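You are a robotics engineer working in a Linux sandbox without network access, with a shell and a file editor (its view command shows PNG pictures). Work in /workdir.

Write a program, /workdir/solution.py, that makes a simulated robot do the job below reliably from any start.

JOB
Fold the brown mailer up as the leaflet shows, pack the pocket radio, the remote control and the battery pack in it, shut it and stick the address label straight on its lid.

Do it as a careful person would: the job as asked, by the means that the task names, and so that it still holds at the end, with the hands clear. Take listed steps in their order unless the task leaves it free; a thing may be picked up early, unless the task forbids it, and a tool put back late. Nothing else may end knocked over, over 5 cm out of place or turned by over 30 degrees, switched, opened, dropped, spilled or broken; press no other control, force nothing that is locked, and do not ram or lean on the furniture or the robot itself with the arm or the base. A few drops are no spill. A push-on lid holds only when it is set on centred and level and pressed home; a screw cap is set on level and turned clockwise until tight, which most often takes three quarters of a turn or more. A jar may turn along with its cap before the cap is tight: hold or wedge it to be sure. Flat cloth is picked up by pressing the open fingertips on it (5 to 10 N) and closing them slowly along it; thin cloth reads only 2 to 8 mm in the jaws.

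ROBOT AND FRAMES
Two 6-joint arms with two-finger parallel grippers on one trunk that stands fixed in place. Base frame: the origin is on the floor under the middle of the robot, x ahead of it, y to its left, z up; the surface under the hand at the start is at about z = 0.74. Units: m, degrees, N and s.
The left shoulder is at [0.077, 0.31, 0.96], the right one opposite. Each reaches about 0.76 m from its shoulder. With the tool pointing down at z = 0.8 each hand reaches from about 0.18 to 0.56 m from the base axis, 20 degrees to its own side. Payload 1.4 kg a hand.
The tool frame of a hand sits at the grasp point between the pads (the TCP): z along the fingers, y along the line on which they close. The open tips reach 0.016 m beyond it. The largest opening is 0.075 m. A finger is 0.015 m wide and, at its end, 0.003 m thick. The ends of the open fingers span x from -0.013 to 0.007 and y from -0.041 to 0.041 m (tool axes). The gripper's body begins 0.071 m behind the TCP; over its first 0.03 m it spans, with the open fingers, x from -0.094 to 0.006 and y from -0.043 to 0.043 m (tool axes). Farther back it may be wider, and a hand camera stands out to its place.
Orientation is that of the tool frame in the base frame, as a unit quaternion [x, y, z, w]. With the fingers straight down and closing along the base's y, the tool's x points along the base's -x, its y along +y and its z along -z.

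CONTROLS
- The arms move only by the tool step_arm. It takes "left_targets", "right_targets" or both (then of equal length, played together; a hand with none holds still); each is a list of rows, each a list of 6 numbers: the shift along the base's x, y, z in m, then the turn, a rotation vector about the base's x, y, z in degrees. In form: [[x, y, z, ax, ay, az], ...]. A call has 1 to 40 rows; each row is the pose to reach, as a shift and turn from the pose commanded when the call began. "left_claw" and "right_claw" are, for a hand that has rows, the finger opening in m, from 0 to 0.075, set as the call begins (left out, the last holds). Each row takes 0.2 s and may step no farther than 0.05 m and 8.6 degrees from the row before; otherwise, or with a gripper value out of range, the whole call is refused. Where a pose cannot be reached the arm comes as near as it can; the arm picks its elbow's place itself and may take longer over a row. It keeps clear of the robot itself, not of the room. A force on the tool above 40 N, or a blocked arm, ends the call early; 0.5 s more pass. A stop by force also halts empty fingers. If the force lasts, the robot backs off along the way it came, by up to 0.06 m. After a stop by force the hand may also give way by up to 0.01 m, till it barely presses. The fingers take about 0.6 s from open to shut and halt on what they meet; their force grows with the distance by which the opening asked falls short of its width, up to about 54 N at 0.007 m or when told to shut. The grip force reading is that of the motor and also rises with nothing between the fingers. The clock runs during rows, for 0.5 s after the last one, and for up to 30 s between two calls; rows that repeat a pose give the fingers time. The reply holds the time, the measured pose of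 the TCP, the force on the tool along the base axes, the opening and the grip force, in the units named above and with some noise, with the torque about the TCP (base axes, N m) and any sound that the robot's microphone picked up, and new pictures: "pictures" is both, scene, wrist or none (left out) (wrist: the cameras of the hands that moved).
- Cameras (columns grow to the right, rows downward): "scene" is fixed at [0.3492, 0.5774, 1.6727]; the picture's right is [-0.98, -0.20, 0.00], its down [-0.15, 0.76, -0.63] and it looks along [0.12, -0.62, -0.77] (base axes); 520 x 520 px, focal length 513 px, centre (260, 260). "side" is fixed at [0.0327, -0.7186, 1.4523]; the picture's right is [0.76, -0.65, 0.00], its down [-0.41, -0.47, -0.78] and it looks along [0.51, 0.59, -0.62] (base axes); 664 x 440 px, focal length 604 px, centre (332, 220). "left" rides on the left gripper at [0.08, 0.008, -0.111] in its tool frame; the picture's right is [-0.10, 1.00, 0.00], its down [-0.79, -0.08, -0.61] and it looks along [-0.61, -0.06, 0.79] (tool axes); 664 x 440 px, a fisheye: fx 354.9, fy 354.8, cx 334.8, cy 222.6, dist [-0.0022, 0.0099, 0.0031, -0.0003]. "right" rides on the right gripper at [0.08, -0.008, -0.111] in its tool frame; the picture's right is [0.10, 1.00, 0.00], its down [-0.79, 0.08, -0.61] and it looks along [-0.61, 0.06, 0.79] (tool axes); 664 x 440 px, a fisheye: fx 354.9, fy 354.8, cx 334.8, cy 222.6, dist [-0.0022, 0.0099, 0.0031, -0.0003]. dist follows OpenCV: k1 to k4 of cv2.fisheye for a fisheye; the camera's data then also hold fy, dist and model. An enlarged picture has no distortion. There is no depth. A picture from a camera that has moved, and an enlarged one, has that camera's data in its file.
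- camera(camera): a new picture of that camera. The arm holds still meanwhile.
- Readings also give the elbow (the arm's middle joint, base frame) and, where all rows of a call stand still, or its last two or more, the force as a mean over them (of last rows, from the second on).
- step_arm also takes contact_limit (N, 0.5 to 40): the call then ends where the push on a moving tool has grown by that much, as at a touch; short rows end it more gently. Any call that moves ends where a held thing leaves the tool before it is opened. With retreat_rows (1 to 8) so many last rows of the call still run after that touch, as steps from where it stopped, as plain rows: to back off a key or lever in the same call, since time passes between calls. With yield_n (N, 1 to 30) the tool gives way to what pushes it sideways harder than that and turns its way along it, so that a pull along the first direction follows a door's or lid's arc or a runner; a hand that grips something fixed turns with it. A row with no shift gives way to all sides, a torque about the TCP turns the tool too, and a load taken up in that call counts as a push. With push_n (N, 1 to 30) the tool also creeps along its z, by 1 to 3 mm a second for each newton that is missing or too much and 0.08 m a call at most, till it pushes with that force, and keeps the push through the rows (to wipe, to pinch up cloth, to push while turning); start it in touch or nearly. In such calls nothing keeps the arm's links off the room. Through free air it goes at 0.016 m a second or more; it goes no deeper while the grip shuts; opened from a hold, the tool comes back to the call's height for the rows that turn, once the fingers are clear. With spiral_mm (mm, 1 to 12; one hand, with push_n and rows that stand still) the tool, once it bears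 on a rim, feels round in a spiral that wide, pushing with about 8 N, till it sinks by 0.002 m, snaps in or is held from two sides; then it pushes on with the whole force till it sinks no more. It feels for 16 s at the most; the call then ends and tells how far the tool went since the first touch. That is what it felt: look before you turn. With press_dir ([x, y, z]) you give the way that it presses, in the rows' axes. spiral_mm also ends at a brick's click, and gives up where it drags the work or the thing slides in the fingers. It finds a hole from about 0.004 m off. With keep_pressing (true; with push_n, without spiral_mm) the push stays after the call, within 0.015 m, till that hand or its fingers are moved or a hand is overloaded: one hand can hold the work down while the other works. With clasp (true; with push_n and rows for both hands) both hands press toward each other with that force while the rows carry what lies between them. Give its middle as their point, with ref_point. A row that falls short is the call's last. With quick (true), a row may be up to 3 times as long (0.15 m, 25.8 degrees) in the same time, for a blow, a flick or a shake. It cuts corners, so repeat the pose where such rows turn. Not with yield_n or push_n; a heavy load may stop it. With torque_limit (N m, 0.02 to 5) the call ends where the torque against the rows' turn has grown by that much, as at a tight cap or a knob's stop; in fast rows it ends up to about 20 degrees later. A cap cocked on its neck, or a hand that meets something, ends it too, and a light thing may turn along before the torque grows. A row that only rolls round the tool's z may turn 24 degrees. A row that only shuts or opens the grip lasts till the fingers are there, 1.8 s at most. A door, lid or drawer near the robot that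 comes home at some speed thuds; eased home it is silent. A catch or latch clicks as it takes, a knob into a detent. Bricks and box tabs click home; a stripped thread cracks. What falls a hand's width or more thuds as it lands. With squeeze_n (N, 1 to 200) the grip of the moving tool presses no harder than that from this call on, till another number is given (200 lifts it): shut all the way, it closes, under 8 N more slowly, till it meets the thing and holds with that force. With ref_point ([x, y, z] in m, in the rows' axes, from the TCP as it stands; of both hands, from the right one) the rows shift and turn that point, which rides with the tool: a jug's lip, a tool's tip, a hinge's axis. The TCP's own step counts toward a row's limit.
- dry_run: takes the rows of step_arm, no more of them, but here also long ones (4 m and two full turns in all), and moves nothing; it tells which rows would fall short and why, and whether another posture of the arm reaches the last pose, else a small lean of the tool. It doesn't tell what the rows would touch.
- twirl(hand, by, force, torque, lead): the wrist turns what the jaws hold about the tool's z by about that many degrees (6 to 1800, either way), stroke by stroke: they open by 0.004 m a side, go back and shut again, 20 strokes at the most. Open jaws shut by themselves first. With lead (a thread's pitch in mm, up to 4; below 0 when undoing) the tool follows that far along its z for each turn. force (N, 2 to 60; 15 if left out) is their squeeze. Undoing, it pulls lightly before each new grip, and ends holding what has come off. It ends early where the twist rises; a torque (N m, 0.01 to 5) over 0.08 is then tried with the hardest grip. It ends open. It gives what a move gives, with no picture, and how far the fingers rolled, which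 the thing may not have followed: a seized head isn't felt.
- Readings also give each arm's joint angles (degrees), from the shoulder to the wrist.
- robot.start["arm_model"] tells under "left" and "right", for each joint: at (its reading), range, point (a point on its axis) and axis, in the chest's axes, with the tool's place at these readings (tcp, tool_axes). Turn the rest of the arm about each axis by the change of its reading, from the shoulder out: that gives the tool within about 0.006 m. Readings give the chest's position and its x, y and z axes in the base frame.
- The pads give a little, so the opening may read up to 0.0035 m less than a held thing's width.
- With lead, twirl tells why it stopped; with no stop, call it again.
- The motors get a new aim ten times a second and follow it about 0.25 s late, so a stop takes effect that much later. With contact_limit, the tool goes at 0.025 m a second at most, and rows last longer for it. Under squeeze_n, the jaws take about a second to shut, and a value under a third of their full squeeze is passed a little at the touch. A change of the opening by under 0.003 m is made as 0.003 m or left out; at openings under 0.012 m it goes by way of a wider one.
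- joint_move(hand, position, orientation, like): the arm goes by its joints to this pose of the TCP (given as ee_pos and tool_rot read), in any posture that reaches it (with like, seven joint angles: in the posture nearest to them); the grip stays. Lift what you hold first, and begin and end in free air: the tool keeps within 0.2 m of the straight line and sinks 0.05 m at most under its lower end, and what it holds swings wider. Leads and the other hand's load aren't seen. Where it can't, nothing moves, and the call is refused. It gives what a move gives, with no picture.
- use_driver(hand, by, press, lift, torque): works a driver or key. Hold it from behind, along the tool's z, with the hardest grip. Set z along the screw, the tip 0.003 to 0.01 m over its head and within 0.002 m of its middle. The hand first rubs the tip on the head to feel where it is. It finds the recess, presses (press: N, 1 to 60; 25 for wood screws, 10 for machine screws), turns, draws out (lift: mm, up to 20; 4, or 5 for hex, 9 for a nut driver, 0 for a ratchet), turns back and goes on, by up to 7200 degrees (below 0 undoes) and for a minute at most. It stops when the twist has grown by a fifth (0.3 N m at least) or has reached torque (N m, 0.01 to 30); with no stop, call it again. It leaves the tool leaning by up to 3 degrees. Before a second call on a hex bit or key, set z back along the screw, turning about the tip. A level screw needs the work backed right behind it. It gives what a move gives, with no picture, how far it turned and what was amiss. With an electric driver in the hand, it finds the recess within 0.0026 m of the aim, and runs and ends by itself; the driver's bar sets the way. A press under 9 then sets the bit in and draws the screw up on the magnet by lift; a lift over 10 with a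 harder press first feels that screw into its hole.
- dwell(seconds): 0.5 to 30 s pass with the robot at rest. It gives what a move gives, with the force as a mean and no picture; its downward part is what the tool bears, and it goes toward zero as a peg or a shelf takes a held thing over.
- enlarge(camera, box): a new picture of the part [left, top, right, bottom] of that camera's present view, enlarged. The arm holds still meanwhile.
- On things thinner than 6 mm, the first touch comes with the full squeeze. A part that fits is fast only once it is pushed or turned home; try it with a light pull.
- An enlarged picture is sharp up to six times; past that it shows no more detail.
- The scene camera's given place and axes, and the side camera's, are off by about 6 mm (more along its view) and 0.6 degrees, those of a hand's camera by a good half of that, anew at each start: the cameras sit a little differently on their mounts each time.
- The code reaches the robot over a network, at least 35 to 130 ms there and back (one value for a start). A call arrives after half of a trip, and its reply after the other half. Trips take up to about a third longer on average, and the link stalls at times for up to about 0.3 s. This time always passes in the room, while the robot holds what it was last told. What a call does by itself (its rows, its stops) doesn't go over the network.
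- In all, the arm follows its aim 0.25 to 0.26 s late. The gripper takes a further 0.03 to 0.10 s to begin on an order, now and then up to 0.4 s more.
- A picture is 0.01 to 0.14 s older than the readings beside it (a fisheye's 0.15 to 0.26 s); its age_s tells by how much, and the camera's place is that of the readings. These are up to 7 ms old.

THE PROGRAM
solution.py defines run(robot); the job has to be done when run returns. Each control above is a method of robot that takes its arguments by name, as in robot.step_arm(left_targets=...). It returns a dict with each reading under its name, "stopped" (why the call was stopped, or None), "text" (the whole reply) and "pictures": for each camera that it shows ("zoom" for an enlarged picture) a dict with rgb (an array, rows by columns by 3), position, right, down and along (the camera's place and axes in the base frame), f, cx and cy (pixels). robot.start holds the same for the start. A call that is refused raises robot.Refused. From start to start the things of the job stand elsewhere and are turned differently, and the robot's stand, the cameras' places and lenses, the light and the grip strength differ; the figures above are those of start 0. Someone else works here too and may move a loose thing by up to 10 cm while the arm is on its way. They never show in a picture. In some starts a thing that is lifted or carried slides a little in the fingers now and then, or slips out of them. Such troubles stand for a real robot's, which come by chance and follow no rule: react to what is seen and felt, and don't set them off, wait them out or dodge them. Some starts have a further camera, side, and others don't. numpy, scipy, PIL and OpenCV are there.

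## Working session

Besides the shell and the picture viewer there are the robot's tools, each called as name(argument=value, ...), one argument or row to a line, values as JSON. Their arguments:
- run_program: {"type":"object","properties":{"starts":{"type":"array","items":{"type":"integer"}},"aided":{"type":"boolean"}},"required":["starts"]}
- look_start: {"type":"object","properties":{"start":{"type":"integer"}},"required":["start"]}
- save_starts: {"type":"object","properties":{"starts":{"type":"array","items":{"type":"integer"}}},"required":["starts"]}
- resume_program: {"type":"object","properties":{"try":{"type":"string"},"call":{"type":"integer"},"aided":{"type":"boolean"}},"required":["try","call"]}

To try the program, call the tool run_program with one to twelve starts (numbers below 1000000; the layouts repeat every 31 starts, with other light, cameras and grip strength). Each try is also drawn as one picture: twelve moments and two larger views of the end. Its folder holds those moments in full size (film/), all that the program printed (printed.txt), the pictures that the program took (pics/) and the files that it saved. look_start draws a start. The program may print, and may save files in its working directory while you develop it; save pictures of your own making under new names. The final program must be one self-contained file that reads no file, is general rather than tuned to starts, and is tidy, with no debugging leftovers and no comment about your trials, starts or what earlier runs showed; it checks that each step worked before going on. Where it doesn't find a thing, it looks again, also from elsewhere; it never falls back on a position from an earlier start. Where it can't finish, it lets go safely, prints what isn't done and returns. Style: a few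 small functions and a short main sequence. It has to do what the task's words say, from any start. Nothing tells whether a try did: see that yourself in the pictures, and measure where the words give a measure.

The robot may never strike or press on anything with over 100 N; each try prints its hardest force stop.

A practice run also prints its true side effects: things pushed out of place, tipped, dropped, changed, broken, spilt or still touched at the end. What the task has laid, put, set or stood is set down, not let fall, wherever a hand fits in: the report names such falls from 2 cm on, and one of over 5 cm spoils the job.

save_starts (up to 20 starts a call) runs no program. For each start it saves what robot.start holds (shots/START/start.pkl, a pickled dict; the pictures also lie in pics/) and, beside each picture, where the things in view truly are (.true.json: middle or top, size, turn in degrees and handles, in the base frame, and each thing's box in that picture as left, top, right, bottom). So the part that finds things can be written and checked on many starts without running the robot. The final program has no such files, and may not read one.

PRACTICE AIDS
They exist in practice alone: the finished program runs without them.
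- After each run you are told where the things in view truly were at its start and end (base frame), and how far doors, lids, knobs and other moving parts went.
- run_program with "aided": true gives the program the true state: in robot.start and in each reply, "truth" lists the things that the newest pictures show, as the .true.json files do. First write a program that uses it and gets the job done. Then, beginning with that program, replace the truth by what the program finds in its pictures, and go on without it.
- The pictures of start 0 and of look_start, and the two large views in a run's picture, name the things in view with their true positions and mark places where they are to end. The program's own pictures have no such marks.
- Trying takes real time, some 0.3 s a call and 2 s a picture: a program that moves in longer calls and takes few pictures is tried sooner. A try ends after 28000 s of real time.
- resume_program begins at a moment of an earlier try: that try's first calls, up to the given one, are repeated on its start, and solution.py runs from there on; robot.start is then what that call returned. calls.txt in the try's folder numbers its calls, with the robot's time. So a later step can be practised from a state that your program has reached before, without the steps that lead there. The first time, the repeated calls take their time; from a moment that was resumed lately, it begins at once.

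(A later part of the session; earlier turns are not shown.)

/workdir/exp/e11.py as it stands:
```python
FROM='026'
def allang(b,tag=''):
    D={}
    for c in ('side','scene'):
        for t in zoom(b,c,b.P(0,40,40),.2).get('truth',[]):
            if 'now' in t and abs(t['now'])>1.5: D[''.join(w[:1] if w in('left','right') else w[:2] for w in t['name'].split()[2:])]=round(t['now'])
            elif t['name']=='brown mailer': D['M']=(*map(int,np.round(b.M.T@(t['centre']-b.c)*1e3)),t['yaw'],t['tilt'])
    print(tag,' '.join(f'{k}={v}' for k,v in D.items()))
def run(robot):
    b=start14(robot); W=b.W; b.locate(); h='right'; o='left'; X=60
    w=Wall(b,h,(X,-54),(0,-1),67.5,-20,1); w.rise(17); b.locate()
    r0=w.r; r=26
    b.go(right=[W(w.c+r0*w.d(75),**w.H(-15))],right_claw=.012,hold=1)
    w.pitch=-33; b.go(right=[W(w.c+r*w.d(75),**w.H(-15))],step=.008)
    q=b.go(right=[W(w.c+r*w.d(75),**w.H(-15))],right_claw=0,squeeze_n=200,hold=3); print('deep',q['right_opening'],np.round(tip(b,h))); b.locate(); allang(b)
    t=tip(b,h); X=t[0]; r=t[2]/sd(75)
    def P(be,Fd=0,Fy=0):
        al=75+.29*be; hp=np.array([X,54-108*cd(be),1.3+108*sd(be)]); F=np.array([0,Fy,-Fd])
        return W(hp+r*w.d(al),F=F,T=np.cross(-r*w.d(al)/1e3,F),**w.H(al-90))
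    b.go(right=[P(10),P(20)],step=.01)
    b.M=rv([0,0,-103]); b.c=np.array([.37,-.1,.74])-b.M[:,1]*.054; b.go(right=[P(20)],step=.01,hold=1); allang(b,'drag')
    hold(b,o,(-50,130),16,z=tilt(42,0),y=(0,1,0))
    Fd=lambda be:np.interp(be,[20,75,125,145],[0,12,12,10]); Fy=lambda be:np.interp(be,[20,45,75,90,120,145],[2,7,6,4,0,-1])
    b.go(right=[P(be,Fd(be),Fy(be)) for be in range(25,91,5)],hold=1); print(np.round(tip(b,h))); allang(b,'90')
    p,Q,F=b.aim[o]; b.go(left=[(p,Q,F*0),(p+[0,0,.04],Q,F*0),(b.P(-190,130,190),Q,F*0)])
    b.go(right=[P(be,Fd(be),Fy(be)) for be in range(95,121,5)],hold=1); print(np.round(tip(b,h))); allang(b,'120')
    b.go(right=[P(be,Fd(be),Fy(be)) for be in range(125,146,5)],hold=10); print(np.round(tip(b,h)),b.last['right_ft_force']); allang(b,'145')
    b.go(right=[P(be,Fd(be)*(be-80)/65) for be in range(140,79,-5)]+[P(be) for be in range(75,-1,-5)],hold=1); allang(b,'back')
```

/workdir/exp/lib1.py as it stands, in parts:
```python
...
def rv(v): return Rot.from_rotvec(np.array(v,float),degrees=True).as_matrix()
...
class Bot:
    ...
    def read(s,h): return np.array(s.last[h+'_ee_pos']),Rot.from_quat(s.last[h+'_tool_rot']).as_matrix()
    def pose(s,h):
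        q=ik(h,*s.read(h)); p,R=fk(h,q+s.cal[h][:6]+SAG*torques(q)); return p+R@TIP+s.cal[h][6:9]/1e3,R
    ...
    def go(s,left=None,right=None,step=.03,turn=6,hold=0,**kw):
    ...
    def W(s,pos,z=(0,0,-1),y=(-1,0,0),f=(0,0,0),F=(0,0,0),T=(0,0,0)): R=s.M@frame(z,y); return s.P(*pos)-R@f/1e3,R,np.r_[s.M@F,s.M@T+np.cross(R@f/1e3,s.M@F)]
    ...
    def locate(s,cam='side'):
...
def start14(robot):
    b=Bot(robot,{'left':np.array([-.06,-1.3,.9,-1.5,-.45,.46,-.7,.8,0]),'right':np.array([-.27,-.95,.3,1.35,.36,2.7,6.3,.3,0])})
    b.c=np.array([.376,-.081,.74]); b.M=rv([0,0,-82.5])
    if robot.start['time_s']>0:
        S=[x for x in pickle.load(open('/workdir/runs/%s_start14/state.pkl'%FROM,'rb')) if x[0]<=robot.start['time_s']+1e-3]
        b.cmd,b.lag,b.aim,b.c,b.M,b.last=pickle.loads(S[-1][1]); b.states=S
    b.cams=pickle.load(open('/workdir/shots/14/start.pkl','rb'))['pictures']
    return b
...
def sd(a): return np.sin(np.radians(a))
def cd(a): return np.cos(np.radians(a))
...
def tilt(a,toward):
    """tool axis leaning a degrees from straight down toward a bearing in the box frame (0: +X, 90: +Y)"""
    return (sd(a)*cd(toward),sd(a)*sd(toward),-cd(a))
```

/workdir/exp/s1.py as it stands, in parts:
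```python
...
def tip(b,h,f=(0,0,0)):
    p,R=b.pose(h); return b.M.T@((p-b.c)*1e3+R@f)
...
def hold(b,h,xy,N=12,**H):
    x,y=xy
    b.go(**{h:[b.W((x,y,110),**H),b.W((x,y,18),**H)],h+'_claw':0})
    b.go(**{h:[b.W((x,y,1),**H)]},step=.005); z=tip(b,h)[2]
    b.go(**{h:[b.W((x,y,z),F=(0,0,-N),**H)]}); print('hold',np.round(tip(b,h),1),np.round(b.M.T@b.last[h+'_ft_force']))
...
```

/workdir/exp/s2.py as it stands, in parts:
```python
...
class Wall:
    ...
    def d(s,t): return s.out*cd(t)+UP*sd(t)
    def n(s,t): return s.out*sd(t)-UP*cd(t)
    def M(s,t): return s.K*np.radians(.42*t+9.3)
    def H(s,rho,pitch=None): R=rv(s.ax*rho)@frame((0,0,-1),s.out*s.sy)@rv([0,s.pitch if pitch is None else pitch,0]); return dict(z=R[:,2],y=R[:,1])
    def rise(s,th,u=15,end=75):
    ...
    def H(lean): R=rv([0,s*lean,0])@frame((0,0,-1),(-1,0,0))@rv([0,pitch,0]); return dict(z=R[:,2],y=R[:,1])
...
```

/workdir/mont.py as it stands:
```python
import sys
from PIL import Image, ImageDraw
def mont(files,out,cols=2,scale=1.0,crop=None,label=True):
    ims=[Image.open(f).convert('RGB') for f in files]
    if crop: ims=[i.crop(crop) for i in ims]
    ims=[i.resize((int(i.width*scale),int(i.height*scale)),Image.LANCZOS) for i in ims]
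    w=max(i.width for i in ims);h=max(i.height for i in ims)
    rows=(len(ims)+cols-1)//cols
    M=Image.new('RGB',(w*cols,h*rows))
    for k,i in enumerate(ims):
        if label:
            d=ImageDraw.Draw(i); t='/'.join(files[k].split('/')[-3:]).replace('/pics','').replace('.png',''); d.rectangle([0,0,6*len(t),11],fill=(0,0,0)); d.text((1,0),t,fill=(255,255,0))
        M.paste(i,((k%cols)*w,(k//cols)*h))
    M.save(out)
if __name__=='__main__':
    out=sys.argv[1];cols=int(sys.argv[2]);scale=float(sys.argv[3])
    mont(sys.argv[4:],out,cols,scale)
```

resume_program(
  try="runs/026_start14",
  call=18,
  aided=true,
)

```text
start 14: the program ran to its end; ended at 86 s after 38 calls; force stops 0; side effects: none; picture: runs/043_start14/film.png
truly, at the start (base frame, m): brown mailer middle [0.376, -0.081, 0.741], turned -82.0 degrees; pocket radio middle [0.334, 0.216, 0.748], turned -82.0 degrees; brown mailer inside top [0.38, -0.08, 0.743], turned -82.0 degrees; remote control middle [0.462, 0.275, 0.748], turned -116.0 degrees; battery pack middle [0.545, 0.192, 0.748], turned -96.0 degrees; address label middle [0.449, -0.428, 0.815], turned -71.0 degrees; brown mailer front wall middle [0.289, -0.093, 0.741], turned to 0.0 degrees (shut 90.0, open 0.0); brown mailer right front ear middle [0.306, -0.21, 0.741], turned to -0.0 degrees (shut 90.0, open 0.0); brown mailer right outer wall middle [0.393, -0.212, 0.741], turned to -0.0 degrees (shut 90.0, open 0.0); brown mailer left front ear middle [0.274, 0.025, 0.741], turned to -0.0 degrees (shut 90.0, open 0.0); brown mailer right wall top middle [0.398, -0.249, 0.741], turned to 0.0 degrees (shut 90.0, open 0.0); brown mailer back wall middle [0.463, -0.069, 0.741], turned to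 -0.0 degrees (shut 90.0, open 0.0); brown mailer left outer wall middle [0.358, 0.05, 0.741], turned to -0.0 degrees (shut 90.0, open 0.0); brown mailer right back ear middle [0.477, -0.187, 0.741], turned to 0.0 degrees (shut 90.0, open 0.0); brown mailer right inner wall middle [0.403, -0.286, 0.741], turned to 0.0 degrees (shut 90.0, open 0.0); brown mailer left wall top middle [0.353, 0.087, 0.741], turned to 0.0 degrees (shut 90.0, open 0.0)
truly, at the end (base frame, m): brown mailer middle [0.404, -0.071, 0.742], turned -80.0 degrees; pocket radio middle [0.334, 0.216, 0.748], turned -82.0 degrees; brown mailer inside top [0.408, -0.07, 0.743], turned -80.0 degrees; remote control middle [0.462, 0.275, 0.748], turned -116.0 degrees; battery pack middle [0.545, 0.192, 0.748], turned -96.0 degrees; address label middle [0.449, -0.428, 0.815], turned -71.0 degrees; brown mailer front wall middle [0.321, -0.086, 0.756], turned to 26.1 degrees (shut 90.0, open 0.0); brown mailer right front ear middle [0.343, -0.202, 0.756], turned to 0.0 degrees (shut 90.0, open 0.0); brown mailer left front ear middle [0.302, 0.032, 0.756], turned to -0.0 degrees (shut 90.0, open 0.0); brown mailer right outer wall middle [0.427, -0.202, 0.742], turned to 0.1 degrees (shut 90.0, open 0.0); brown mailer left back ear middle [0.469, 0.061, 0.742], turned to 0.0 degrees (shut 90.0, open 0.0); brown mailer left lid wing middle [0.557, 0.069, 0.742], turned to 0.0 degrees (shut 90.0, open 0.0); brown mailer right wall top middle [0.434, -0.238, 0.742], turned to -0.1 degrees (shut 90.0, open 0.0); brown mailer left outer wall middle [0.382, 0.06, 0.742], turned to 0.0 degrees (shut 90.0, open 0.0); brown mailer left wall top middle [0.375, 0.096, 0.742], turned to -0.0 degrees (shut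 90.0, open 0.0); brown mailer left inner wall middle [0.369, 0.132, 0.742], turned to -0.0 degrees (shut 90.0, open 0.0)
truly, parts that move: brown mailer front wall turns from 90 (shut) to 0 (open) degrees: 0 at the start, 0 to 71.4 on the way, 26.1 at the end; brown mailer right front ear turns from 90 (shut) to 0 (open) degrees: -0 at the start, -0 to -0 on the way, 0 at the end; brown mailer right outer wall turns from 90 (shut) to 0 (open) degrees: -0 at the start, -0 to 0.5 on the way, 0.1 at the end; brown mailer left front ear turns from 90 (shut) to 0 (open) degrees: -0 at the start, -0 to -0 on the way, -0 at the end; brown mailer right wall top turns from 90 (shut) to 0 (open) degrees: 0 at the start, -0.1 to 0 on the way, -0.1 at the end; brown mailer back wall turns from 90 (shut) to 0 (open) degrees: -0 at the start, -0.5 to 1.2 on the way, 0 at the end; brown mailer left outer wall turns from 90 (shut) to 0 (open) degrees: -0 at the start, -0 to 0.1 on the way, 0 at the end; brown mailer right back ear turns from 90 (shut) to 0 (open) degrees: 0 at the start, 0 to 0.1 on the way, 0.1 at the end
rise 0.0087 [ 59. -83.  44.] frwa=44 bawa=1
   0.0022 [ 57. -63.  57.] frwa=71
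deep 0.0 [ 60. -60.  26.]
 M=(0, 0, 2, -80.0, 0) frwa=26
drag M=(-36, 81, 2, -80.0, 0) frwa=26
hold [-51.4 129.9   3. ] [-1.  1. 15.]
[ 77.  71. 112.]
90 M=(-36, 82, 2, -80.0, 0) frwa=26
[ 76. 112.  89.]
120 M=(-36, 81, 2, -80.0, 0) frwa=26
[ 71. 148.  57.] [-4.2, 1.0, 0.4]
145 M=(-36, 81, 2, -80.0, 0) frwa=26
back M=(-36, 81, 2, -80.0, 0) frwa=26
```

```bash
cd /workdir; python3 - <<'EOF'
s=open('exp/e11.py').read()
a=s.index("    r0=w.r"); e=s.index("    t=tip(b,h); X=")
s=s[:a]+"""    r0=w.r
    b.go(right=[W(w.c+r0*w.d(t),F=(0,0,-5),T=w.ax*.25,**w.H(t-90+4)) for t in (80,85,90)],hold=15); allang(b,'held')
    b.go(right=[W(w.c+r0*w.d(t),**w.H(-15)) for t in (80,70,60,50)]); p,Q,F=b.aim[h]
    b.go(right=[(p,Q,F)],right_claw=.05,hold=1); b.go(right=[(p+[0,0,.04],Q,F)]); b.locate(); allang(b,'rest')
    w.pitch=-30; w.rise(44); b.locate(); allang(b)
    if b.last['right_opening']<.001: return
"""+s[e:]
s=s.replace("r=t[2]/sd(75)","r=min(45,t[2]/sd(75))")
open('exp/e11.py','w').write(s)
EOF
./mk e11 18
```

```text
dry ok 52 calls
```

resume_program(
  try="runs/026_start14",
  call=18,
  aided=true,
)

```text
start 14: the program ran to its end; ended at 100 s after 52 calls; force stops 0; side effects: ml box front is still touched; picture: runs/044_start14/film.png
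truly, at the start (base frame, m): brown mailer middle [0.376, -0.081, 0.741], turned -82.0 degrees; pocket radio middle [0.334, 0.216, 0.748], turned -82.0 degrees; brown mailer inside top [0.38, -0.08, 0.743], turned -82.0 degrees; remote control middle [0.462, 0.275, 0.748], turned -116.0 degrees; battery pack middle [0.545, 0.192, 0.748], turned -96.0 degrees; address label middle [0.449, -0.428, 0.815], turned -71.0 degrees; brown mailer front wall middle [0.289, -0.093, 0.741], turned to 0.0 degrees (shut 90.0, open 0.0); brown mailer right front ear middle [0.306, -0.21, 0.741], turned to -0.0 degrees (shut 90.0, open 0.0); brown mailer right outer wall middle [0.393, -0.212, 0.741], turned to -0.0 degrees (shut 90.0, open 0.0); brown mailer left front ear middle [0.274, 0.025, 0.741], turned to -0.0 degrees (shut 90.0, open 0.0); brown mailer right wall top middle [0.398, -0.249, 0.741], turned to 0.0 degrees (shut 90.0, open 0.0); brown mailer back wall middle [0.463, -0.069, 0.741], turned to -0.0 degrees (shut 90.0, open 0.0); brown mailer left outer wall middle [0.358, 0.05, 0.741], turned to -0.0 degrees (shut 90.0, open 0.0); brown mailer right back ear middle [0.477, -0.187, 0.741], turned to 0.0 degrees (shut 90.0, open 0.0); brown mailer right inner wall middle [0.403, -0.286, 0.741], turned to 0.0 degrees (shut 90.0, open 0.0); brown mailer left wall top middle [0.353, 0.087, 0.741], turned to 0.0 degrees (shut 90.0, open 0.0)
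truly, at the end (base frame, m): brown mailer middle [0.316, -0.087, 0.745], turned -102.0 degrees; pocket radio middle [0.334, 0.216, 0.748], turned -82.0 degrees; brown mailer inside top [0.32, -0.088, 0.746], turned -102.0 degrees; remote control middle [0.462, 0.275, 0.748], turned -116.0 degrees; battery pack middle [0.545, 0.192, 0.748], turned -96.0 degrees; address label middle [0.449, -0.428, 0.815], turned -71.0 degrees; brown mailer right front ear middle [0.229, -0.189, 0.78], turned to 0.1 degrees (shut 90.0, open 0.0); brown mailer front wall middle [0.254, -0.073, 0.781], turned to 70.1 degrees (shut 90.0, open 0.0); brown mailer right outer wall middle [0.287, -0.216, 0.745], turned to 0.2 degrees (shut 90.0, open 0.0); brown mailer right wall top middle [0.279, -0.253, 0.745], turned to -0.4 degrees (shut 90.0, open 0.0); brown mailer right inner wall middle [0.271, -0.288, 0.745], turned to -0.5 degrees (shut 90.0, open 0.0); brown mailer right back ear middle [0.375, -0.221, 0.742], turned to 0.1 degrees (shut 90.0, open 0.0); brown mailer back wall middle [0.402, -0.106, 0.742], turned to 4.7 degrees (shut 90.0, open 0.0); brown mailer left front ear middle [0.28, 0.043, 0.78], turned to -0.0 degrees (shut 90.0, open 0.0); brown mailer left outer wall middle [0.345, 0.043, 0.745], turned to 0.2 degrees (shut 90.0, open 0.0); brown mailer left lid wing middle [0.51, -0.015, 0.751], turned to 1.3 degrees (shut 90.0, open 0.0)
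truly, parts that move: brown mailer front wall turns from 90 (shut) to 0 (open) degrees: 0 at the start, 0 to 101.8 on the way, 70.1 at the end; brown mailer right front ear turns from 90 (shut) to 0 (open) degrees: -0 at the start, -0 to 0.2 on the way, 0.1 at the end; brown mailer right outer wall turns from 90 (shut) to 0 (open) degrees: -0 at the start, -2.3 to 0.5 on the way, 0.2 at the end; brown mailer left front ear turns from 90 (shut) to 0 (open) degrees: -0 at the start, -0 to -0 on the way, -0 at the end; brown mailer right wall top turns from 90 (shut) to 0 (open) degrees: 0 at the start, -0.4 to 0.1 on the way, -0.4 at the end; brown mailer back wall turns from 90 (shut) to 0 (open) degrees: -0 at the start, -0.1 to 19.4 on the way, 4.7 at the end; brown mailer left outer wall turns from 90 (shut) to 0 (open) degrees: -0 at the start, -0 to 0.7 on the way, 0.2 at the end; brown mailer right back ear turns from 90 (shut) to 0 (open) degrees: 0 at the start, 0 to 0.1 on the way, 0.1 at the end
rise 0.0087 [ 59. -83.  44.] frwa=45 bawa=1
   0.0022 [ 57. -65.  56.] frwa=72
held M=(-2, 2, 1, -83.0, 0) frwa=92
rest M=(0, 0, 2, -83.0, 0) frwa=50
rise 0.0025 [ 59. -72.  19.] frwa=72
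   0.002 [ 61. -69.  24.] frwa=74 bawa=2 louwa=1 lbaea=1
 M=(0, 0, 5, -82.0, 2) frwa=74
drag M=(-2, 4, 36, -102.0, 11) frwa=68 bawa=3
hold [-50.  127.5   3.7] [ 1.  1. 13.]
[ 77.  15. 119.]
90 M=(10, 37, 67, -95.0, 43) bawa=19 frwa=68 lliwi=2 li=24
[69. 96. 96.]
120 M=(8, 137, 54, -103.0, 28) frwa=87 bawa=12
[ 60. 117.  76.] [-8.1, 3.7, 2.5]
145 M=(-3, 156, 40, -103.0, 24) frwa=102 rouwa=-2 bawa=12
back M=(-1, -2, 5, -102.0, 4) frwa=70 bawa=5
```

View /workdir/runs/044_start14/film.png

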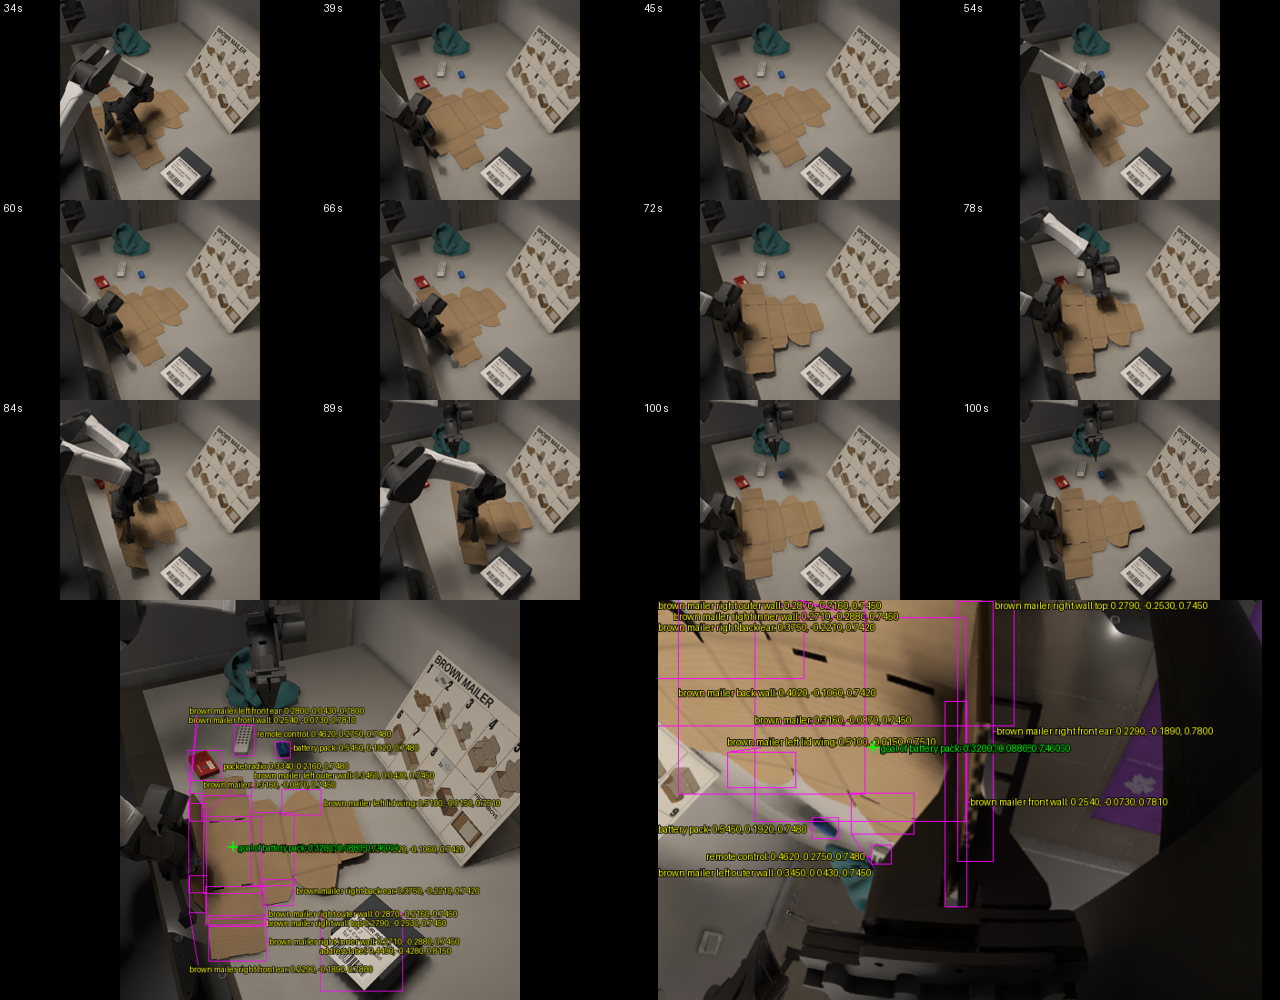

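```bash
cd /workdir; sed -n 40,62p runs/044_start14/calls.txt | tr '\n' ';'
python3 - <<'EOF'
s=open('exp/e11.py').read()
a=s.index("def allang"); e=s.index("def run")
open('exp/s2.py','a').write(s[a:e])
open('exp/e12.py','w').write('''FROM='044'
def run(robot):
    b=start14(robot); W=b.W; b.locate(); h='right'; o='left'; X=60
    w=Wall(b,h,(X,-54),(0,-1),67.5,-30,1)
    t=tip(b,h); X=t[0]; r=t[2]/sd(75)
    def P(be,Fd=0,Fy=0):
        al=np.interp(be,[0,15,45,90,145],[72,72,100,105,118]); hp=np.array([X,54-108*cd(be),1.3+108*sd(be)]); F=np.array([0,Fy,-Fd])
        return W(hp+r*w.d(al),F=F,T=np.cross(-r*w.d(al)/1e3,F),**w.H(al-90))
    b.go(right=[P(6)],step=.01)
    b.M=rv([0,0,-103]); b.c=np.array([.37,-.1,.74])-b.M[:,1]*.054; b.go(right=[P(6)],step=.01,hold=1); allang(b,'drag')
    hold(b,o,(-50,100),18,z=tilt(42,-15),y=(0,1,0))
    Fd=lambda be:np.interp(be,[20,75,125,145],[0,14,14,11]); Fy=lambda be:np.interp(be,[10,45,75,90,120,145],[0,7,6,4,0,-1])
    b.go(right=[P(be,Fd(be),Fy(be)) for be in range(10,51,5)],hold=1); print(np.round(tip(b,h))); allang(b,'50')
    b.go(right=[P(be,Fd(be),Fy(be)) for be in range(55,91,5)],hold=1); print(np.round(tip(b,h))); allang(b,'90')
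    p,Q,F=b.aim[o]; b.go(left=[(p,Q,F*0),(p+[0,0,.02],Q,F*0),(b.P(-190,150,190),Q,F*0)])
    b.go(right=[P(be,Fd(be),Fy(be)) for be in range(95,121,5)],hold=1); print(np.round(tip(b,h))); allang(b,'120')
    b.go(right=[P(be,Fd(be),Fy(be)) for be in range(125,146,5)],hold=10); print(np.round(tip(b,h)),b.last['right_ft_force']); allang(b,'145')
    b.go(right=[P(be,Fd(be)*(be-80)/65) for be in range(140,79,-5)]+[P(be) for be in range(75,-1,-5)],hold=1); allang(b,'back')
''')
EOF
```

```text
40 60.2 s step_arm;41 61.6 s step_arm;42 64.9 s step_arm;43 65.7 s step_arm;44 65.7 s enlarge;45 67.9 s step_arm;46 68.0 s enlarge;47 68.0 s enlarge;48 68.1 s enlarge;49 68.2 s enlarge;50 68.2 s enlarge;51 69.8 s step_arm;52 72.2 s step_arm;53 72.2 s enlarge;54 72.3 s enlarge;55 77.7 s step_arm;56 79.0 s step_arm;57 80.4 s step_arm;58 84.0 s step_arm;59 84.0 s enlarge;60 84.1 s enlarge;61 87.3 s step_arm;62 89.2 s step_arm;
```

```bash
cd /workdir; sed -n 1,40p runs/044_start14/calls.txt | tail -22| tr '\n' ';'; ./mk e12 45
```

```text
19 35.4 s enlarge;20 35.5 s enlarge;21 37.6 s step_arm;22 39.0 s step_arm;23 45.2 s step_arm;24 47.4 s step_arm;25 47.4 s enlarge;26 49.6 s step_arm;27 49.6 s enlarge;28 49.7 s enlarge;29 49.8 s enlarge;30 54.2 s step_arm;31 54.2 s enlarge;32 54.3 s enlarge;33 56.2 s step_arm;34 57.6 s step_arm;35 58.6 s step_arm;36 58.6 s enlarge;37 58.7 s enlarge;38 58.8 s enlarge;39 58.8 s enlarge;40 60.2 s step_arm;  File "/workdir/solution.py", line 43, in go
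    if not (np.all(q>LIM[:,0]+1) and np.all(q<LIM[:,1]-1)): raise RuntimeError(f'reach {h} {np.round(s.M.T@(w[0]-s.c)*1e3)} {q}')
                                                            ^^^^^^^^^^^^^^^^^^^^^^^^^^^^^^^^^^^^^^^^^^^^^^^^^^^^^^^^^^^^^^^^^^^^^
RuntimeError: reach left [-138.  131.  124.] [ 24.209   72.1772  17.1063  95.0844  48.5664 -84.374 ]
```

```bash
cd /workdir; python3 - <<'EOF'
s=open('exp/e12.py').read()
s=s.replace("hold(b,o,(-50,100),18,z=tilt(42,-15),y=(0,1,0))","hold(b,o,(-50,106),18,z=tilt(42,3),y=(0,1,0))")
s=s.replace("(b.P(-190,150,190),Q,F*0)","W((-170,110,120),z=tilt(45,15),y=(0,1,0)),W((-300,60,180),z=tilt(30,70),y=(0,1,0))")
open('exp/e12.py','w').write(s)
EOF
./mk e12 45
```

```text
dry ok 25 calls
```

resume_program(
  try="runs/044_start14",
  call=45,
  aided=true,
)

```text
start 14: the program ran to its end; ended at 102 s after 25 calls; force stops 0; side effects: ml box front is still touched; picture: runs/045_start14/film.png
truly, at the start (base frame, m): brown mailer middle [0.376, -0.081, 0.741], turned -82.0 degrees; pocket radio middle [0.334, 0.216, 0.748], turned -82.0 degrees; brown mailer inside top [0.38, -0.08, 0.743], turned -82.0 degrees; remote control middle [0.462, 0.275, 0.748], turned -116.0 degrees; battery pack middle [0.545, 0.192, 0.748], turned -96.0 degrees; address label middle [0.449, -0.428, 0.815], turned -71.0 degrees; brown mailer front wall middle [0.289, -0.093, 0.741], turned to 0.0 degrees (shut 90.0, open 0.0); brown mailer right front ear middle [0.306, -0.21, 0.741], turned to -0.0 degrees (shut 90.0, open 0.0); brown mailer right outer wall middle [0.393, -0.212, 0.741], turned to -0.0 degrees (shut 90.0, open 0.0); brown mailer left front ear middle [0.274, 0.025, 0.741], turned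 to -0.0 degrees (shut 90.0, open 0.0); brown mailer right wall top middle [0.398, -0.249, 0.741], turned to 0.0 degrees (shut 90.0, open 0.0); brown mailer back wall middle [0.463, -0.069, 0.741], turned to -0.0 degrees (shut 90.0, open 0.0); brown mailer left outer wall middle [0.358, 0.05, 0.741], turned to -0.0 degrees (shut 90.0, open 0.0); brown mailer right back ear middle [0.477, -0.187, 0.741], turned to 0.0 degrees (shut 90.0, open 0.0); brown mailer right inner wall middle [0.403, -0.286, 0.741], turned to 0.0 degrees (shut 90.0, open 0.0); brown mailer left wall top middle [0.353, 0.087, 0.741], turned to 0.0 degrees (shut 90.0, open 0.0)
truly, at the end (base frame, m): brown mailer middle [0.314, -0.088, 0.745], turned -102.0 degrees; pocket radio middle [0.334, 0.216, 0.748], turned -82.0 degrees; brown mailer inside top [0.318, -0.089, 0.746], turned -102.0 degrees; remote control middle [0.462, 0.275, 0.748], turned -116.0 degrees; battery pack middle [0.545, 0.192, 0.748], turned -96.0 degrees; address label middle [0.449, -0.428, 0.815], turned -71.0 degrees; brown mailer right front ear middle [0.226, -0.191, 0.779], turned to 0.1 degrees (shut 90.0, open 0.0); brown mailer front wall middle [0.251, -0.074, 0.78], turned to 67.9 degrees (shut 90.0, open 0.0); brown mailer right outer wall middle [0.286, -0.217, 0.745], turned to 0.5 degrees (shut 90.0, open 0.0); brown mailer right wall top middle [0.278, -0.254, 0.745], turned to -0.6 degrees (shut 90.0, open 0.0); brown mailer right inner wall middle [0.271, -0.29, 0.745], turned to -0.7 degrees (shut 90.0, open 0.0); brown mailer right back ear middle [0.371, -0.222, 0.755], turned to 0.1 degrees (shut 90.0, open 0.0); brown mailer back wall middle [0.397, -0.106, 0.756], turned to 27.9 degrees (shut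 90.0, open 0.0); brown mailer left front ear middle [0.275, 0.042, 0.779], turned to -0.9 degrees (shut 90.0, open 0.0); brown mailer left outer wall middle [0.342, 0.042, 0.745], turned to 0.7 degrees (shut 90.0, open 0.0); brown mailer left inner wall middle [0.357, 0.114, 0.746], turned to -0.0 degrees (shut 90.0, open 0.0)
truly, parts that move: brown mailer front wall turns from 90 (shut) to 0 (open) degrees: 0 at the start, 0 to 91.8 on the way, 67.9 at the end; brown mailer right front ear turns from 90 (shut) to 0 (open) degrees: -0 at the start, -0 to 0.2 on the way, 0.1 at the end; brown mailer right outer wall turns from 90 (shut) to 0 (open) degrees: -0 at the start, -3.4 to 0.5 on the way, 0.5 at the end; brown mailer left front ear turns from 90 (shut) to 0 (open) degrees: -0 at the start, -0.9 to -0 on the way, -0.9 at the end; brown mailer right wall top turns from 90 (shut) to 0 (open) degrees: 0 at the start, -1.5 to 0 on the way, -0.6 at the end; brown mailer back wall turns from 90 (shut) to 0 (open) degrees: -0 at the start, -0.1 to 69.6 on the way, 27.9 at the end; brown mailer left outer wall turns from 90 (shut) to 0 (open) degrees: -0 at the start, -0 to 1.8 on the way, 0.7 at the end; brown mailer right back ear turns from 90 (shut) to 0 (open) degrees: 0 at the start, 0 to 0.1 on the way, 0.1 at the end
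drag M=(-1, -2, 14, -102.0, 6) frwa=65 bawa=3
hold [-51.7 105.    3.5] [-0. -2. 16.]
[ 70. -11. 100.]
50 M=(5, 18, 45, -98.0, 43) bawa=38 frwa=58 li=5
[ 71.  38. 118.]
90 M=(6, 42, 52, -97.0, 70) bawa=70 frwa=40 louwa=2
[ 71. 108.  90.]
120 M=(7, 142, 39, -101.0, 40) frwa=73 rouwa=-3 bawa=40 louwa=2
[ 65. 123.  77.] [-7.6, 1.9, 4.3]
145 M=(1, 157, 34, -103.0, 35) frwa=91 rouwa=-3 bawa=34 louwa=2
back M=(1, -3, 5, -102.0, 3) frwa=68 bawa=28
```

```bash
cd /workdir; cat > exp/e12.py <<'EOF'
FROM='044'
def run(robot):
    b=start14(robot); W=b.W; b.locate(); h='right'; o='left'; X=60
    w=Wall(b,h,(X,-54),(0,-1),67.5,-30,1)
    t=tip(b,h); X=t[0]; r=t[2]/sd(75); ex=0
    al=lambda be:np.interp(be,[0,10,50,90,145],[70,70,108,113,118])
    def P(be,k=1):
        hp=np.array([X,54,1.3])+108*w.d(be); Ft=np.interp(be,[0,50,90,145],[1,2.3,4.5,6.5])+ex; Fa=np.interp(be,[5,20,50,100,120,145],[0,6,10,15,12,6])
        F=k*(-Fa*w.d(be)-Ft*w.n(be))
        return W(hp+r*w.d(al(be)),F=F,T=np.cross(-r*w.d(al(be))/1e3,F),**w.H(al(be)-90))
    def beta():
        p,R=b.pose(h); z=b.M.T@R[:,2]; a=np.degrees(np.arctan2(-z[2],z[1])); q=tip(b,h)-r*w.d(a)-[0,54,1.3]
        return np.degrees(np.arctan2(q[2],-q[1])),np.hypot(q[1],q[2])
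    def arc(B,t0):
        nonlocal ex
        for be in B:
            b.go(right=[P(x) for x in np.linspace(t0,be,4)[1:]]); t0=be; m,rad=beta(); ex=np.clip(ex+.4*(be-m),-4,8); print(be,round(m),round(rad),round(ex,1),end='; ')
    b.go(right=[P(6,0)],step=.01)
    b.M=rv([0,0,-100]); b.c=np.array([.36,-.09,.74])-b.M[:,1]*.054; b.go(right=[P(6,0)],step=.01,hold=1)
    hold(b,o,(-50,138),18,z=tilt(42,8),y=(0,1,0))
    arc((20,35,50),6); allang(b,'50')
    arc((65,80,92,102),50); allang(b,'102')
    p,Q,F=b.aim[o]; b.go(left=[(p,Q,F*0),(p+[0,0,.02],Q,F*0),W((-170,130,120),z=tilt(45,15),y=(0,1,0)),W((-300,60,180),z=tilt(30,70),y=(0,1,0))])
    arc((112,122),102); allang(b,'122')
    arc((132,140,145),122); b.go(right=[P(145)],hold=10); print(beta(),b.last['right_ft_force']); allang(b,'145')
    b.go(right=[P(be,(be-80)/65) for be in range(140,79,-5)]+[P(be,0) for be in range(75,-1,-5)],hold=1); allang(b,'back')
EOF
./mk e12 45
```

```text
dry ok 32 calls
```

resume_program(
  try="runs/044_start14",
  call=45,
  aided=true,
)

```text
start 14: the program ran to its end; ended at 108 s after 32 calls; force stops 0; side effects: ml box front is still touched; picture: runs/046_start14/film.png
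truly, at the start (base frame, m): brown mailer middle [0.376, -0.081, 0.741], turned -82.0 degrees; pocket radio middle [0.334, 0.216, 0.748], turned -82.0 degrees; brown mailer inside top [0.38, -0.08, 0.743], turned -82.0 degrees; remote control middle [0.462, 0.275, 0.748], turned -116.0 degrees; battery pack middle [0.545, 0.192, 0.748], turned -96.0 degrees; address label middle [0.449, -0.428, 0.815], turned -71.0 degrees; brown mailer front wall middle [0.289, -0.093, 0.741], turned to 0.0 degrees (shut 90.0, open 0.0); brown mailer right front ear middle [0.306, -0.21, 0.741], turned to -0.0 degrees (shut 90.0, open 0.0); brown mailer right outer wall middle [0.393, -0.212, 0.741], turned to -0.0 degrees (shut 90.0, open 0.0); brown mailer left front ear middle [0.274, 0.025, 0.741], turned to -0.0 degrees (shut 90.0, open 0.0); brown mailer right wall top middle [0.398, -0.249, 0.741], turned to 0.0 degrees (shut 90.0, open 0.0); brown mailer back wall middle [0.463, -0.069, 0.741], turned to -0.0 degrees (shut 90.0, open 0.0); brown mailer left outer wall middle [0.358, 0.05, 0.741], turned to -0.0 degrees (shut 90.0, open 0.0); brown mailer right back ear middle [0.477, -0.187, 0.741], turned to 0.0 degrees (shut 90.0, open 0.0); brown mailer right inner wall middle [0.403, -0.286, 0.741], turned to 0.0 degrees (shut 90.0, open 0.0); brown mailer left wall top middle [0.353, 0.087, 0.741], turned to 0.0 degrees (shut 90.0, open 0.0)
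truly, at the end (base frame, m): brown mailer middle [0.312, -0.077, 0.751], turned -98.0 degrees; pocket radio middle [0.334, 0.216, 0.748], turned -82.0 degrees; brown mailer inside top [0.316, -0.077, 0.751], turned -98.0 degrees; remote control middle [0.462, 0.275, 0.748], turned -116.0 degrees; battery pack middle [0.545, 0.192, 0.748], turned -96.0 degrees; address label middle [0.449, -0.428, 0.815], turned -71.0 degrees; brown mailer right front ear middle [0.232, -0.185, 0.79], turned to 0.1 degrees (shut 90.0, open 0.0); brown mailer front wall middle [0.247, -0.068, 0.791], turned to 59.5 degrees (shut 90.0, open 0.0); brown mailer right outer wall middle [0.294, -0.208, 0.751], turned to 0.7 degrees (shut 90.0, open 0.0); brown mailer right wall top middle [0.289, -0.245, 0.751], turned to -0.3 degrees (shut 90.0, open 0.0); brown mailer right inner wall middle [0.284, -0.281, 0.752], turned to -0.1 degrees (shut 90.0, open 0.0); brown mailer right back ear middle [0.377, -0.205, 0.757], turned to 1.2 degrees (shut 90.0, open 0.0); brown mailer back wall middle [0.395, -0.088, 0.757], turned to 37.1 degrees (shut 90.0, open 0.0); brown mailer left front ear middle [0.264, 0.05, 0.79], turned to -0.0 degrees (shut 90.0, open 0.0); brown mailer left inner wall middle [0.34, 0.128, 0.752], turned to -0.0 degrees (shut 90.0, open 0.0); brown mailer left outer wall middle [0.33, 0.055, 0.751], turned to 0.7 degrees (shut 90.0, open 0.0)
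truly, parts that move: brown mailer front wall turns from 90 (shut) to 0 (open) degrees: 0 at the start, 0 to 86.3 on the way, 59.5 at the end; brown mailer right front ear turns from 90 (shut) to 0 (open) degrees: -0 at the start, -0 to 0.2 on the way, 0.1 at the end; brown mailer right outer wall turns from 90 (shut) to 0 (open) degrees: -0 at the start, -0 to 0.7 on the way, 0.7 at the end; brown mailer left front ear turns from 90 (shut) to 0 (open) degrees: -0 at the start, -0 to -0 on the way, -0 at the end; brown mailer right wall top turns from 90 (shut) to 0 (open) degrees: 0 at the start, -0.3 to 0 on the way, -0.3 at the end; brown mailer back wall turns from 90 (shut) to 0 (open) degrees: -0 at the start, -0 to 88.3 on the way, 37.1 at the end; brown mailer left outer wall turns from 90 (shut) to 0 (open) degrees: -0 at the start, -0 to 2.2 on the way, 0.7 at the end; brown mailer right back ear turns from 90 (shut) to 0 (open) degrees: 0 at the start, 0 to 1.3 on the way, 1.2 at the end
  ! right hand out of reach, approached as far as the arm can row 8 (row 8: the arm would meet the robot's body; short by 0.009 m and 2.0 degrees)
hold [-51.3 135.9   2.6] [-1.  0. 18.]
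20 22 100 -0.9; 35 35 102 -0.8; 50 48 106 -0.1; 50 M=(3, 22, 55, -95.0, 37) li=18 frwa=72 bawa=19
65 63 103 0.5; 80 84 98 -1.0; 92 87 99 0.9; 102 95 99 3.6; 102 M=(0, 61, 55, -94.0, 88) frwa=29 bawa=88
112 134 94 -4.0; 122 121 84 -3.6; 122 M=(6, 139, 42, -97.0, 43) frwa=76 bawa=42 louwa=2
132 130 89 -2.9; 140 139 93 -2.4; 145 143 94 -1.6; (np.float64(143.32913685261366), np.float64(93.63533775751894)) [-1.3, 1.1, 3.6]
145 M=(-2, 175, 33, -97.0, 35) frwa=86 bawa=38
  ! right hand out of reach, approached as far as the arm can row 29 (row 29: the arm would meet the robot's body; short by 0.011 m and 0.0 degrees)
back M=(-4, 4, 11, -98.0, 10) frwa=60 bawa=37
```

```bash
cd /workdir; python3 - <<'EOF'
s=open('exp/e12.py').read()
s=s.replace("[0,10,50,90,145],[70,70,108,113,118]","[0,10,50,90,145],[82,86,106,112,116]")
s=s.replace("[5,20,50,100,120,145],[0,6,10,15,12,6]","[5,20,50,90,105,120,145],[0,6,10,14,24,18,7]")
s=s.replace("b.M=rv([0,0,-100]); b.c=np.array([.36,-.09,.74])","b.M=rv([0,0,-99]); b.c=np.array([.36,-.07,.74])")
s=s.replace("(-50,138),18,z=tilt(42,8)","(-50,155),18,z=tilt(42,8)")
s=s.replace("arc((65,80,92,102),50); allang(b,'102')","arc((65,80,92,104,110),50); allang(b,'110'); print(b.last['right_ft_force'],np.round(tip(b,o))); ex=min(ex,1); b.go(right=[P(110)])")
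s=s.replace("W((-170,130,120),z=tilt(45,15),y=(0,1,0))","W((-170,150,120),z=tilt(45,15),y=(0,1,0)),W((-260,130,150),z=tilt(45,50),y=(0,1,0))")
s=s.replace("    arc((112,122),102); allang(b,'122')","    allang(b,'left'); arc((118,126),110); allang(b,'126')")
s=s.replace("arc((132,140,145),122)","arc((134,140,145),126)")
s=s.replace("range(140,79,-5)]+[P(be,0) for be in range(75,-1,-5)],hold=1)","range(140,79,-5)]); b.c+=[.06,0,0]; b.go(right=[P(be,0) for be in range(75,-1,-5)],hold=1)")
open('exp/e12.py','w').write(s)
EOF
./mk e12 45
```

```text
dry ok 37 calls
```

resume_program(
  try="runs/044_start14",
  call=45,
  aided=true,
)

```text
start 14: the program ran to its end; ended at 112 s after 37 calls; force stops 0; side effects: ml box front is still touched; picture: runs/047_start14/film.png
truly, at the start (base frame, m): brown mailer middle [0.376, -0.081, 0.741], turned -82.0 degrees; pocket radio middle [0.334, 0.216, 0.748], turned -82.0 degrees; brown mailer inside top [0.38, -0.08, 0.743], turned -82.0 degrees; remote control middle [0.462, 0.275, 0.748], turned -116.0 degrees; battery pack middle [0.545, 0.192, 0.748], turned -96.0 degrees; address label middle [0.449, -0.428, 0.815], turned -71.0 degrees; brown mailer front wall middle [0.289, -0.093, 0.741], turned to 0.0 degrees (shut 90.0, open 0.0); brown mailer right front ear middle [0.306, -0.21, 0.741], turned to -0.0 degrees (shut 90.0, open 0.0); brown mailer right outer wall middle [0.393, -0.212, 0.741], turned to -0.0 degrees (shut 90.0, open 0.0); brown mailer left front ear middle [0.274, 0.025, 0.741], turned to -0.0 degrees (shut 90.0, open 0.0); brown mailer right wall top middle [0.398, -0.249, 0.741], turned to 0.0 degrees (shut 90.0, open 0.0); brown mailer back wall middle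 [0.463, -0.069, 0.741], turned to -0.0 degrees (shut 90.0, open 0.0); brown mailer left outer wall middle [0.358, 0.05, 0.741], turned to -0.0 degrees (shut 90.0, open 0.0); brown mailer right back ear middle [0.477, -0.187, 0.741], turned to 0.0 degrees (shut 90.0, open 0.0); brown mailer right inner wall middle [0.403, -0.286, 0.741], turned to 0.0 degrees (shut 90.0, open 0.0); brown mailer left wall top middle [0.353, 0.087, 0.741], turned to 0.0 degrees (shut 90.0, open 0.0)
truly, at the end (base frame, m): brown mailer middle [0.366, -0.062, 0.745], turned -99.0 degrees; pocket radio middle [0.338, 0.231, 0.748], turned -88.0 degrees; brown mailer inside top [0.37, -0.062, 0.746], turned -99.0 degrees; remote control middle [0.462, 0.275, 0.748], turned -116.0 degrees; battery pack middle [0.545, 0.192, 0.748], turned -96.0 degrees; address label middle [0.449, -0.428, 0.815], turned -71.0 degrees; brown mailer right front ear middle [0.29, -0.17, 0.78], turned to 0.1 degrees (shut 90.0, open 0.0); brown mailer front wall middle [0.307, -0.053, 0.782], turned to 77.7 degrees (shut 90.0, open 0.0); brown mailer right outer wall middle [0.346, -0.193, 0.745], turned to 0.7 degrees (shut 90.0, open 0.0); brown mailer right wall top middle [0.341, -0.23, 0.746], turned to -0.1 degrees (shut 90.0, open 0.0); brown mailer right back ear middle [0.43, -0.191, 0.757], turned to 0.4 degrees (shut 90.0, open 0.0); brown mailer right inner wall middle [0.335, -0.266, 0.746], turned to -0.1 degrees (shut 90.0, open 0.0); brown mailer back wall middle [0.449, -0.074, 0.758], turned to 31.3 degrees (shut 90.0, open 0.0); brown mailer left front ear middle [0.325, 0.065, 0.781], turned to -0.9 degrees (shut 90.0, open 0.0); brown mailer left inner wall middle [0.396, 0.143, 0.747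], turned to -0.0 degrees (shut 90.0, open 0.0); brown mailer left outer wall middle [0.385, 0.069, 0.746], turned to 0.7 degrees (shut 90.0, open 0.0)
truly, parts that move: brown mailer front wall turns from 90 (shut) to 0 (open) degrees: 0 at the start, 0 to 88.5 on the way, 77.7 at the end; brown mailer right front ear turns from 90 (shut) to 0 (open) degrees: -0 at the start, -0 to 0.2 on the way, 0.1 at the end; brown mailer right outer wall turns from 90 (shut) to 0 (open) degrees: -0 at the start, -0 to 0.7 on the way, 0.7 at the end; brown mailer left front ear turns from 90 (shut) to 0 (open) degrees: -0 at the start, -0.9 to -0 on the way, -0.9 at the end; brown mailer right wall top turns from 90 (shut) to 0 (open) degrees: 0 at the start, -0.1 to 0 on the way, -0.1 at the end; brown mailer back wall turns from 90 (shut) to 0 (open) degrees: -0 at the start, -0 to 78.6 on the way, 31.3 at the end; brown mailer left outer wall turns from 90 (shut) to 0 (open) degrees: -0 at the start, -0.8 to 2.7 on the way, 0.7 at the end; brown mailer right back ear turns from 90 (shut) to 0 (open) degrees: 0 at the start, 0 to 0.4 on the way, 0.4 at the end
hold [-50.7 153.2   2.4] [-1.  0. 17.]
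20 22 103 -0.8; 35 34 103 -0.6; 50 47 105 0.6; 50 M=(5, 22, 56, -95.0, 35) li=20 frwa=71 bawa=15
65 58 107 3.6; 80 84 97 2.0; 92 90 97 3.0; 104 79 94 8.0; 110 82 94 8.0; 110 M=(7, 52, 53, -92.0, 72) frwa=53 bawa=72
[-10.5, 2.4, 15.6] [-51. 160.   2.]
left M=(11, 123, 36, -94.0, 33) frwa=83 bawa=32 louwa=3
118 120 62 0.1; 126 124 67 0.7; 126 M=(8, 139, 33, -95.0, 31) frwa=88 bawa=31 louwa=2
134 137 73 -0.4; 140 142 79 -1.1; 145 146 85 -1.6; (np.float64(146.21105029890336), np.float64(85.21030498665927)) [-3.6, 0.7, 2.6]
145 M=(-1, 174, 29, -96.0, 30) frwa=88 bawa=31 louwa=2
back M=(1, -1, 5, -99.0, 4) frwa=78 bawa=31
```

```bash
cd /workdir; ls runs/047_start14/pics/*.png | head -20; P=($(ls runs/047_start14/pics/*.png)); python3 mont.py v/a.png 2 0.9 ${P[2]} ${P[3]} ${P[4]} ${P[5]}
```

```text
runs/047_start14/pics/060_zoom.png
runs/047_start14/pics/061_zoom.png
runs/047_start14/pics/073_zoom.png
runs/047_start14/pics/074_zoom.png
runs/047_start14/pics/081_zoom.png
runs/047_start14/pics/082_zoom.png
runs/047_start14/pics/086_zoom.png
runs/047_start14/pics/087_zoom.png
runs/047_start14/pics/090_zoom.png
runs/047_start14/pics/091_zoom.png
runs/047_start14/pics/097_zoom.png
runs/047_start14/pics/098_zoom.png
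runs/047_start14/pics/102_zoom.png
runs/047_start14/pics/103_zoom.png
```

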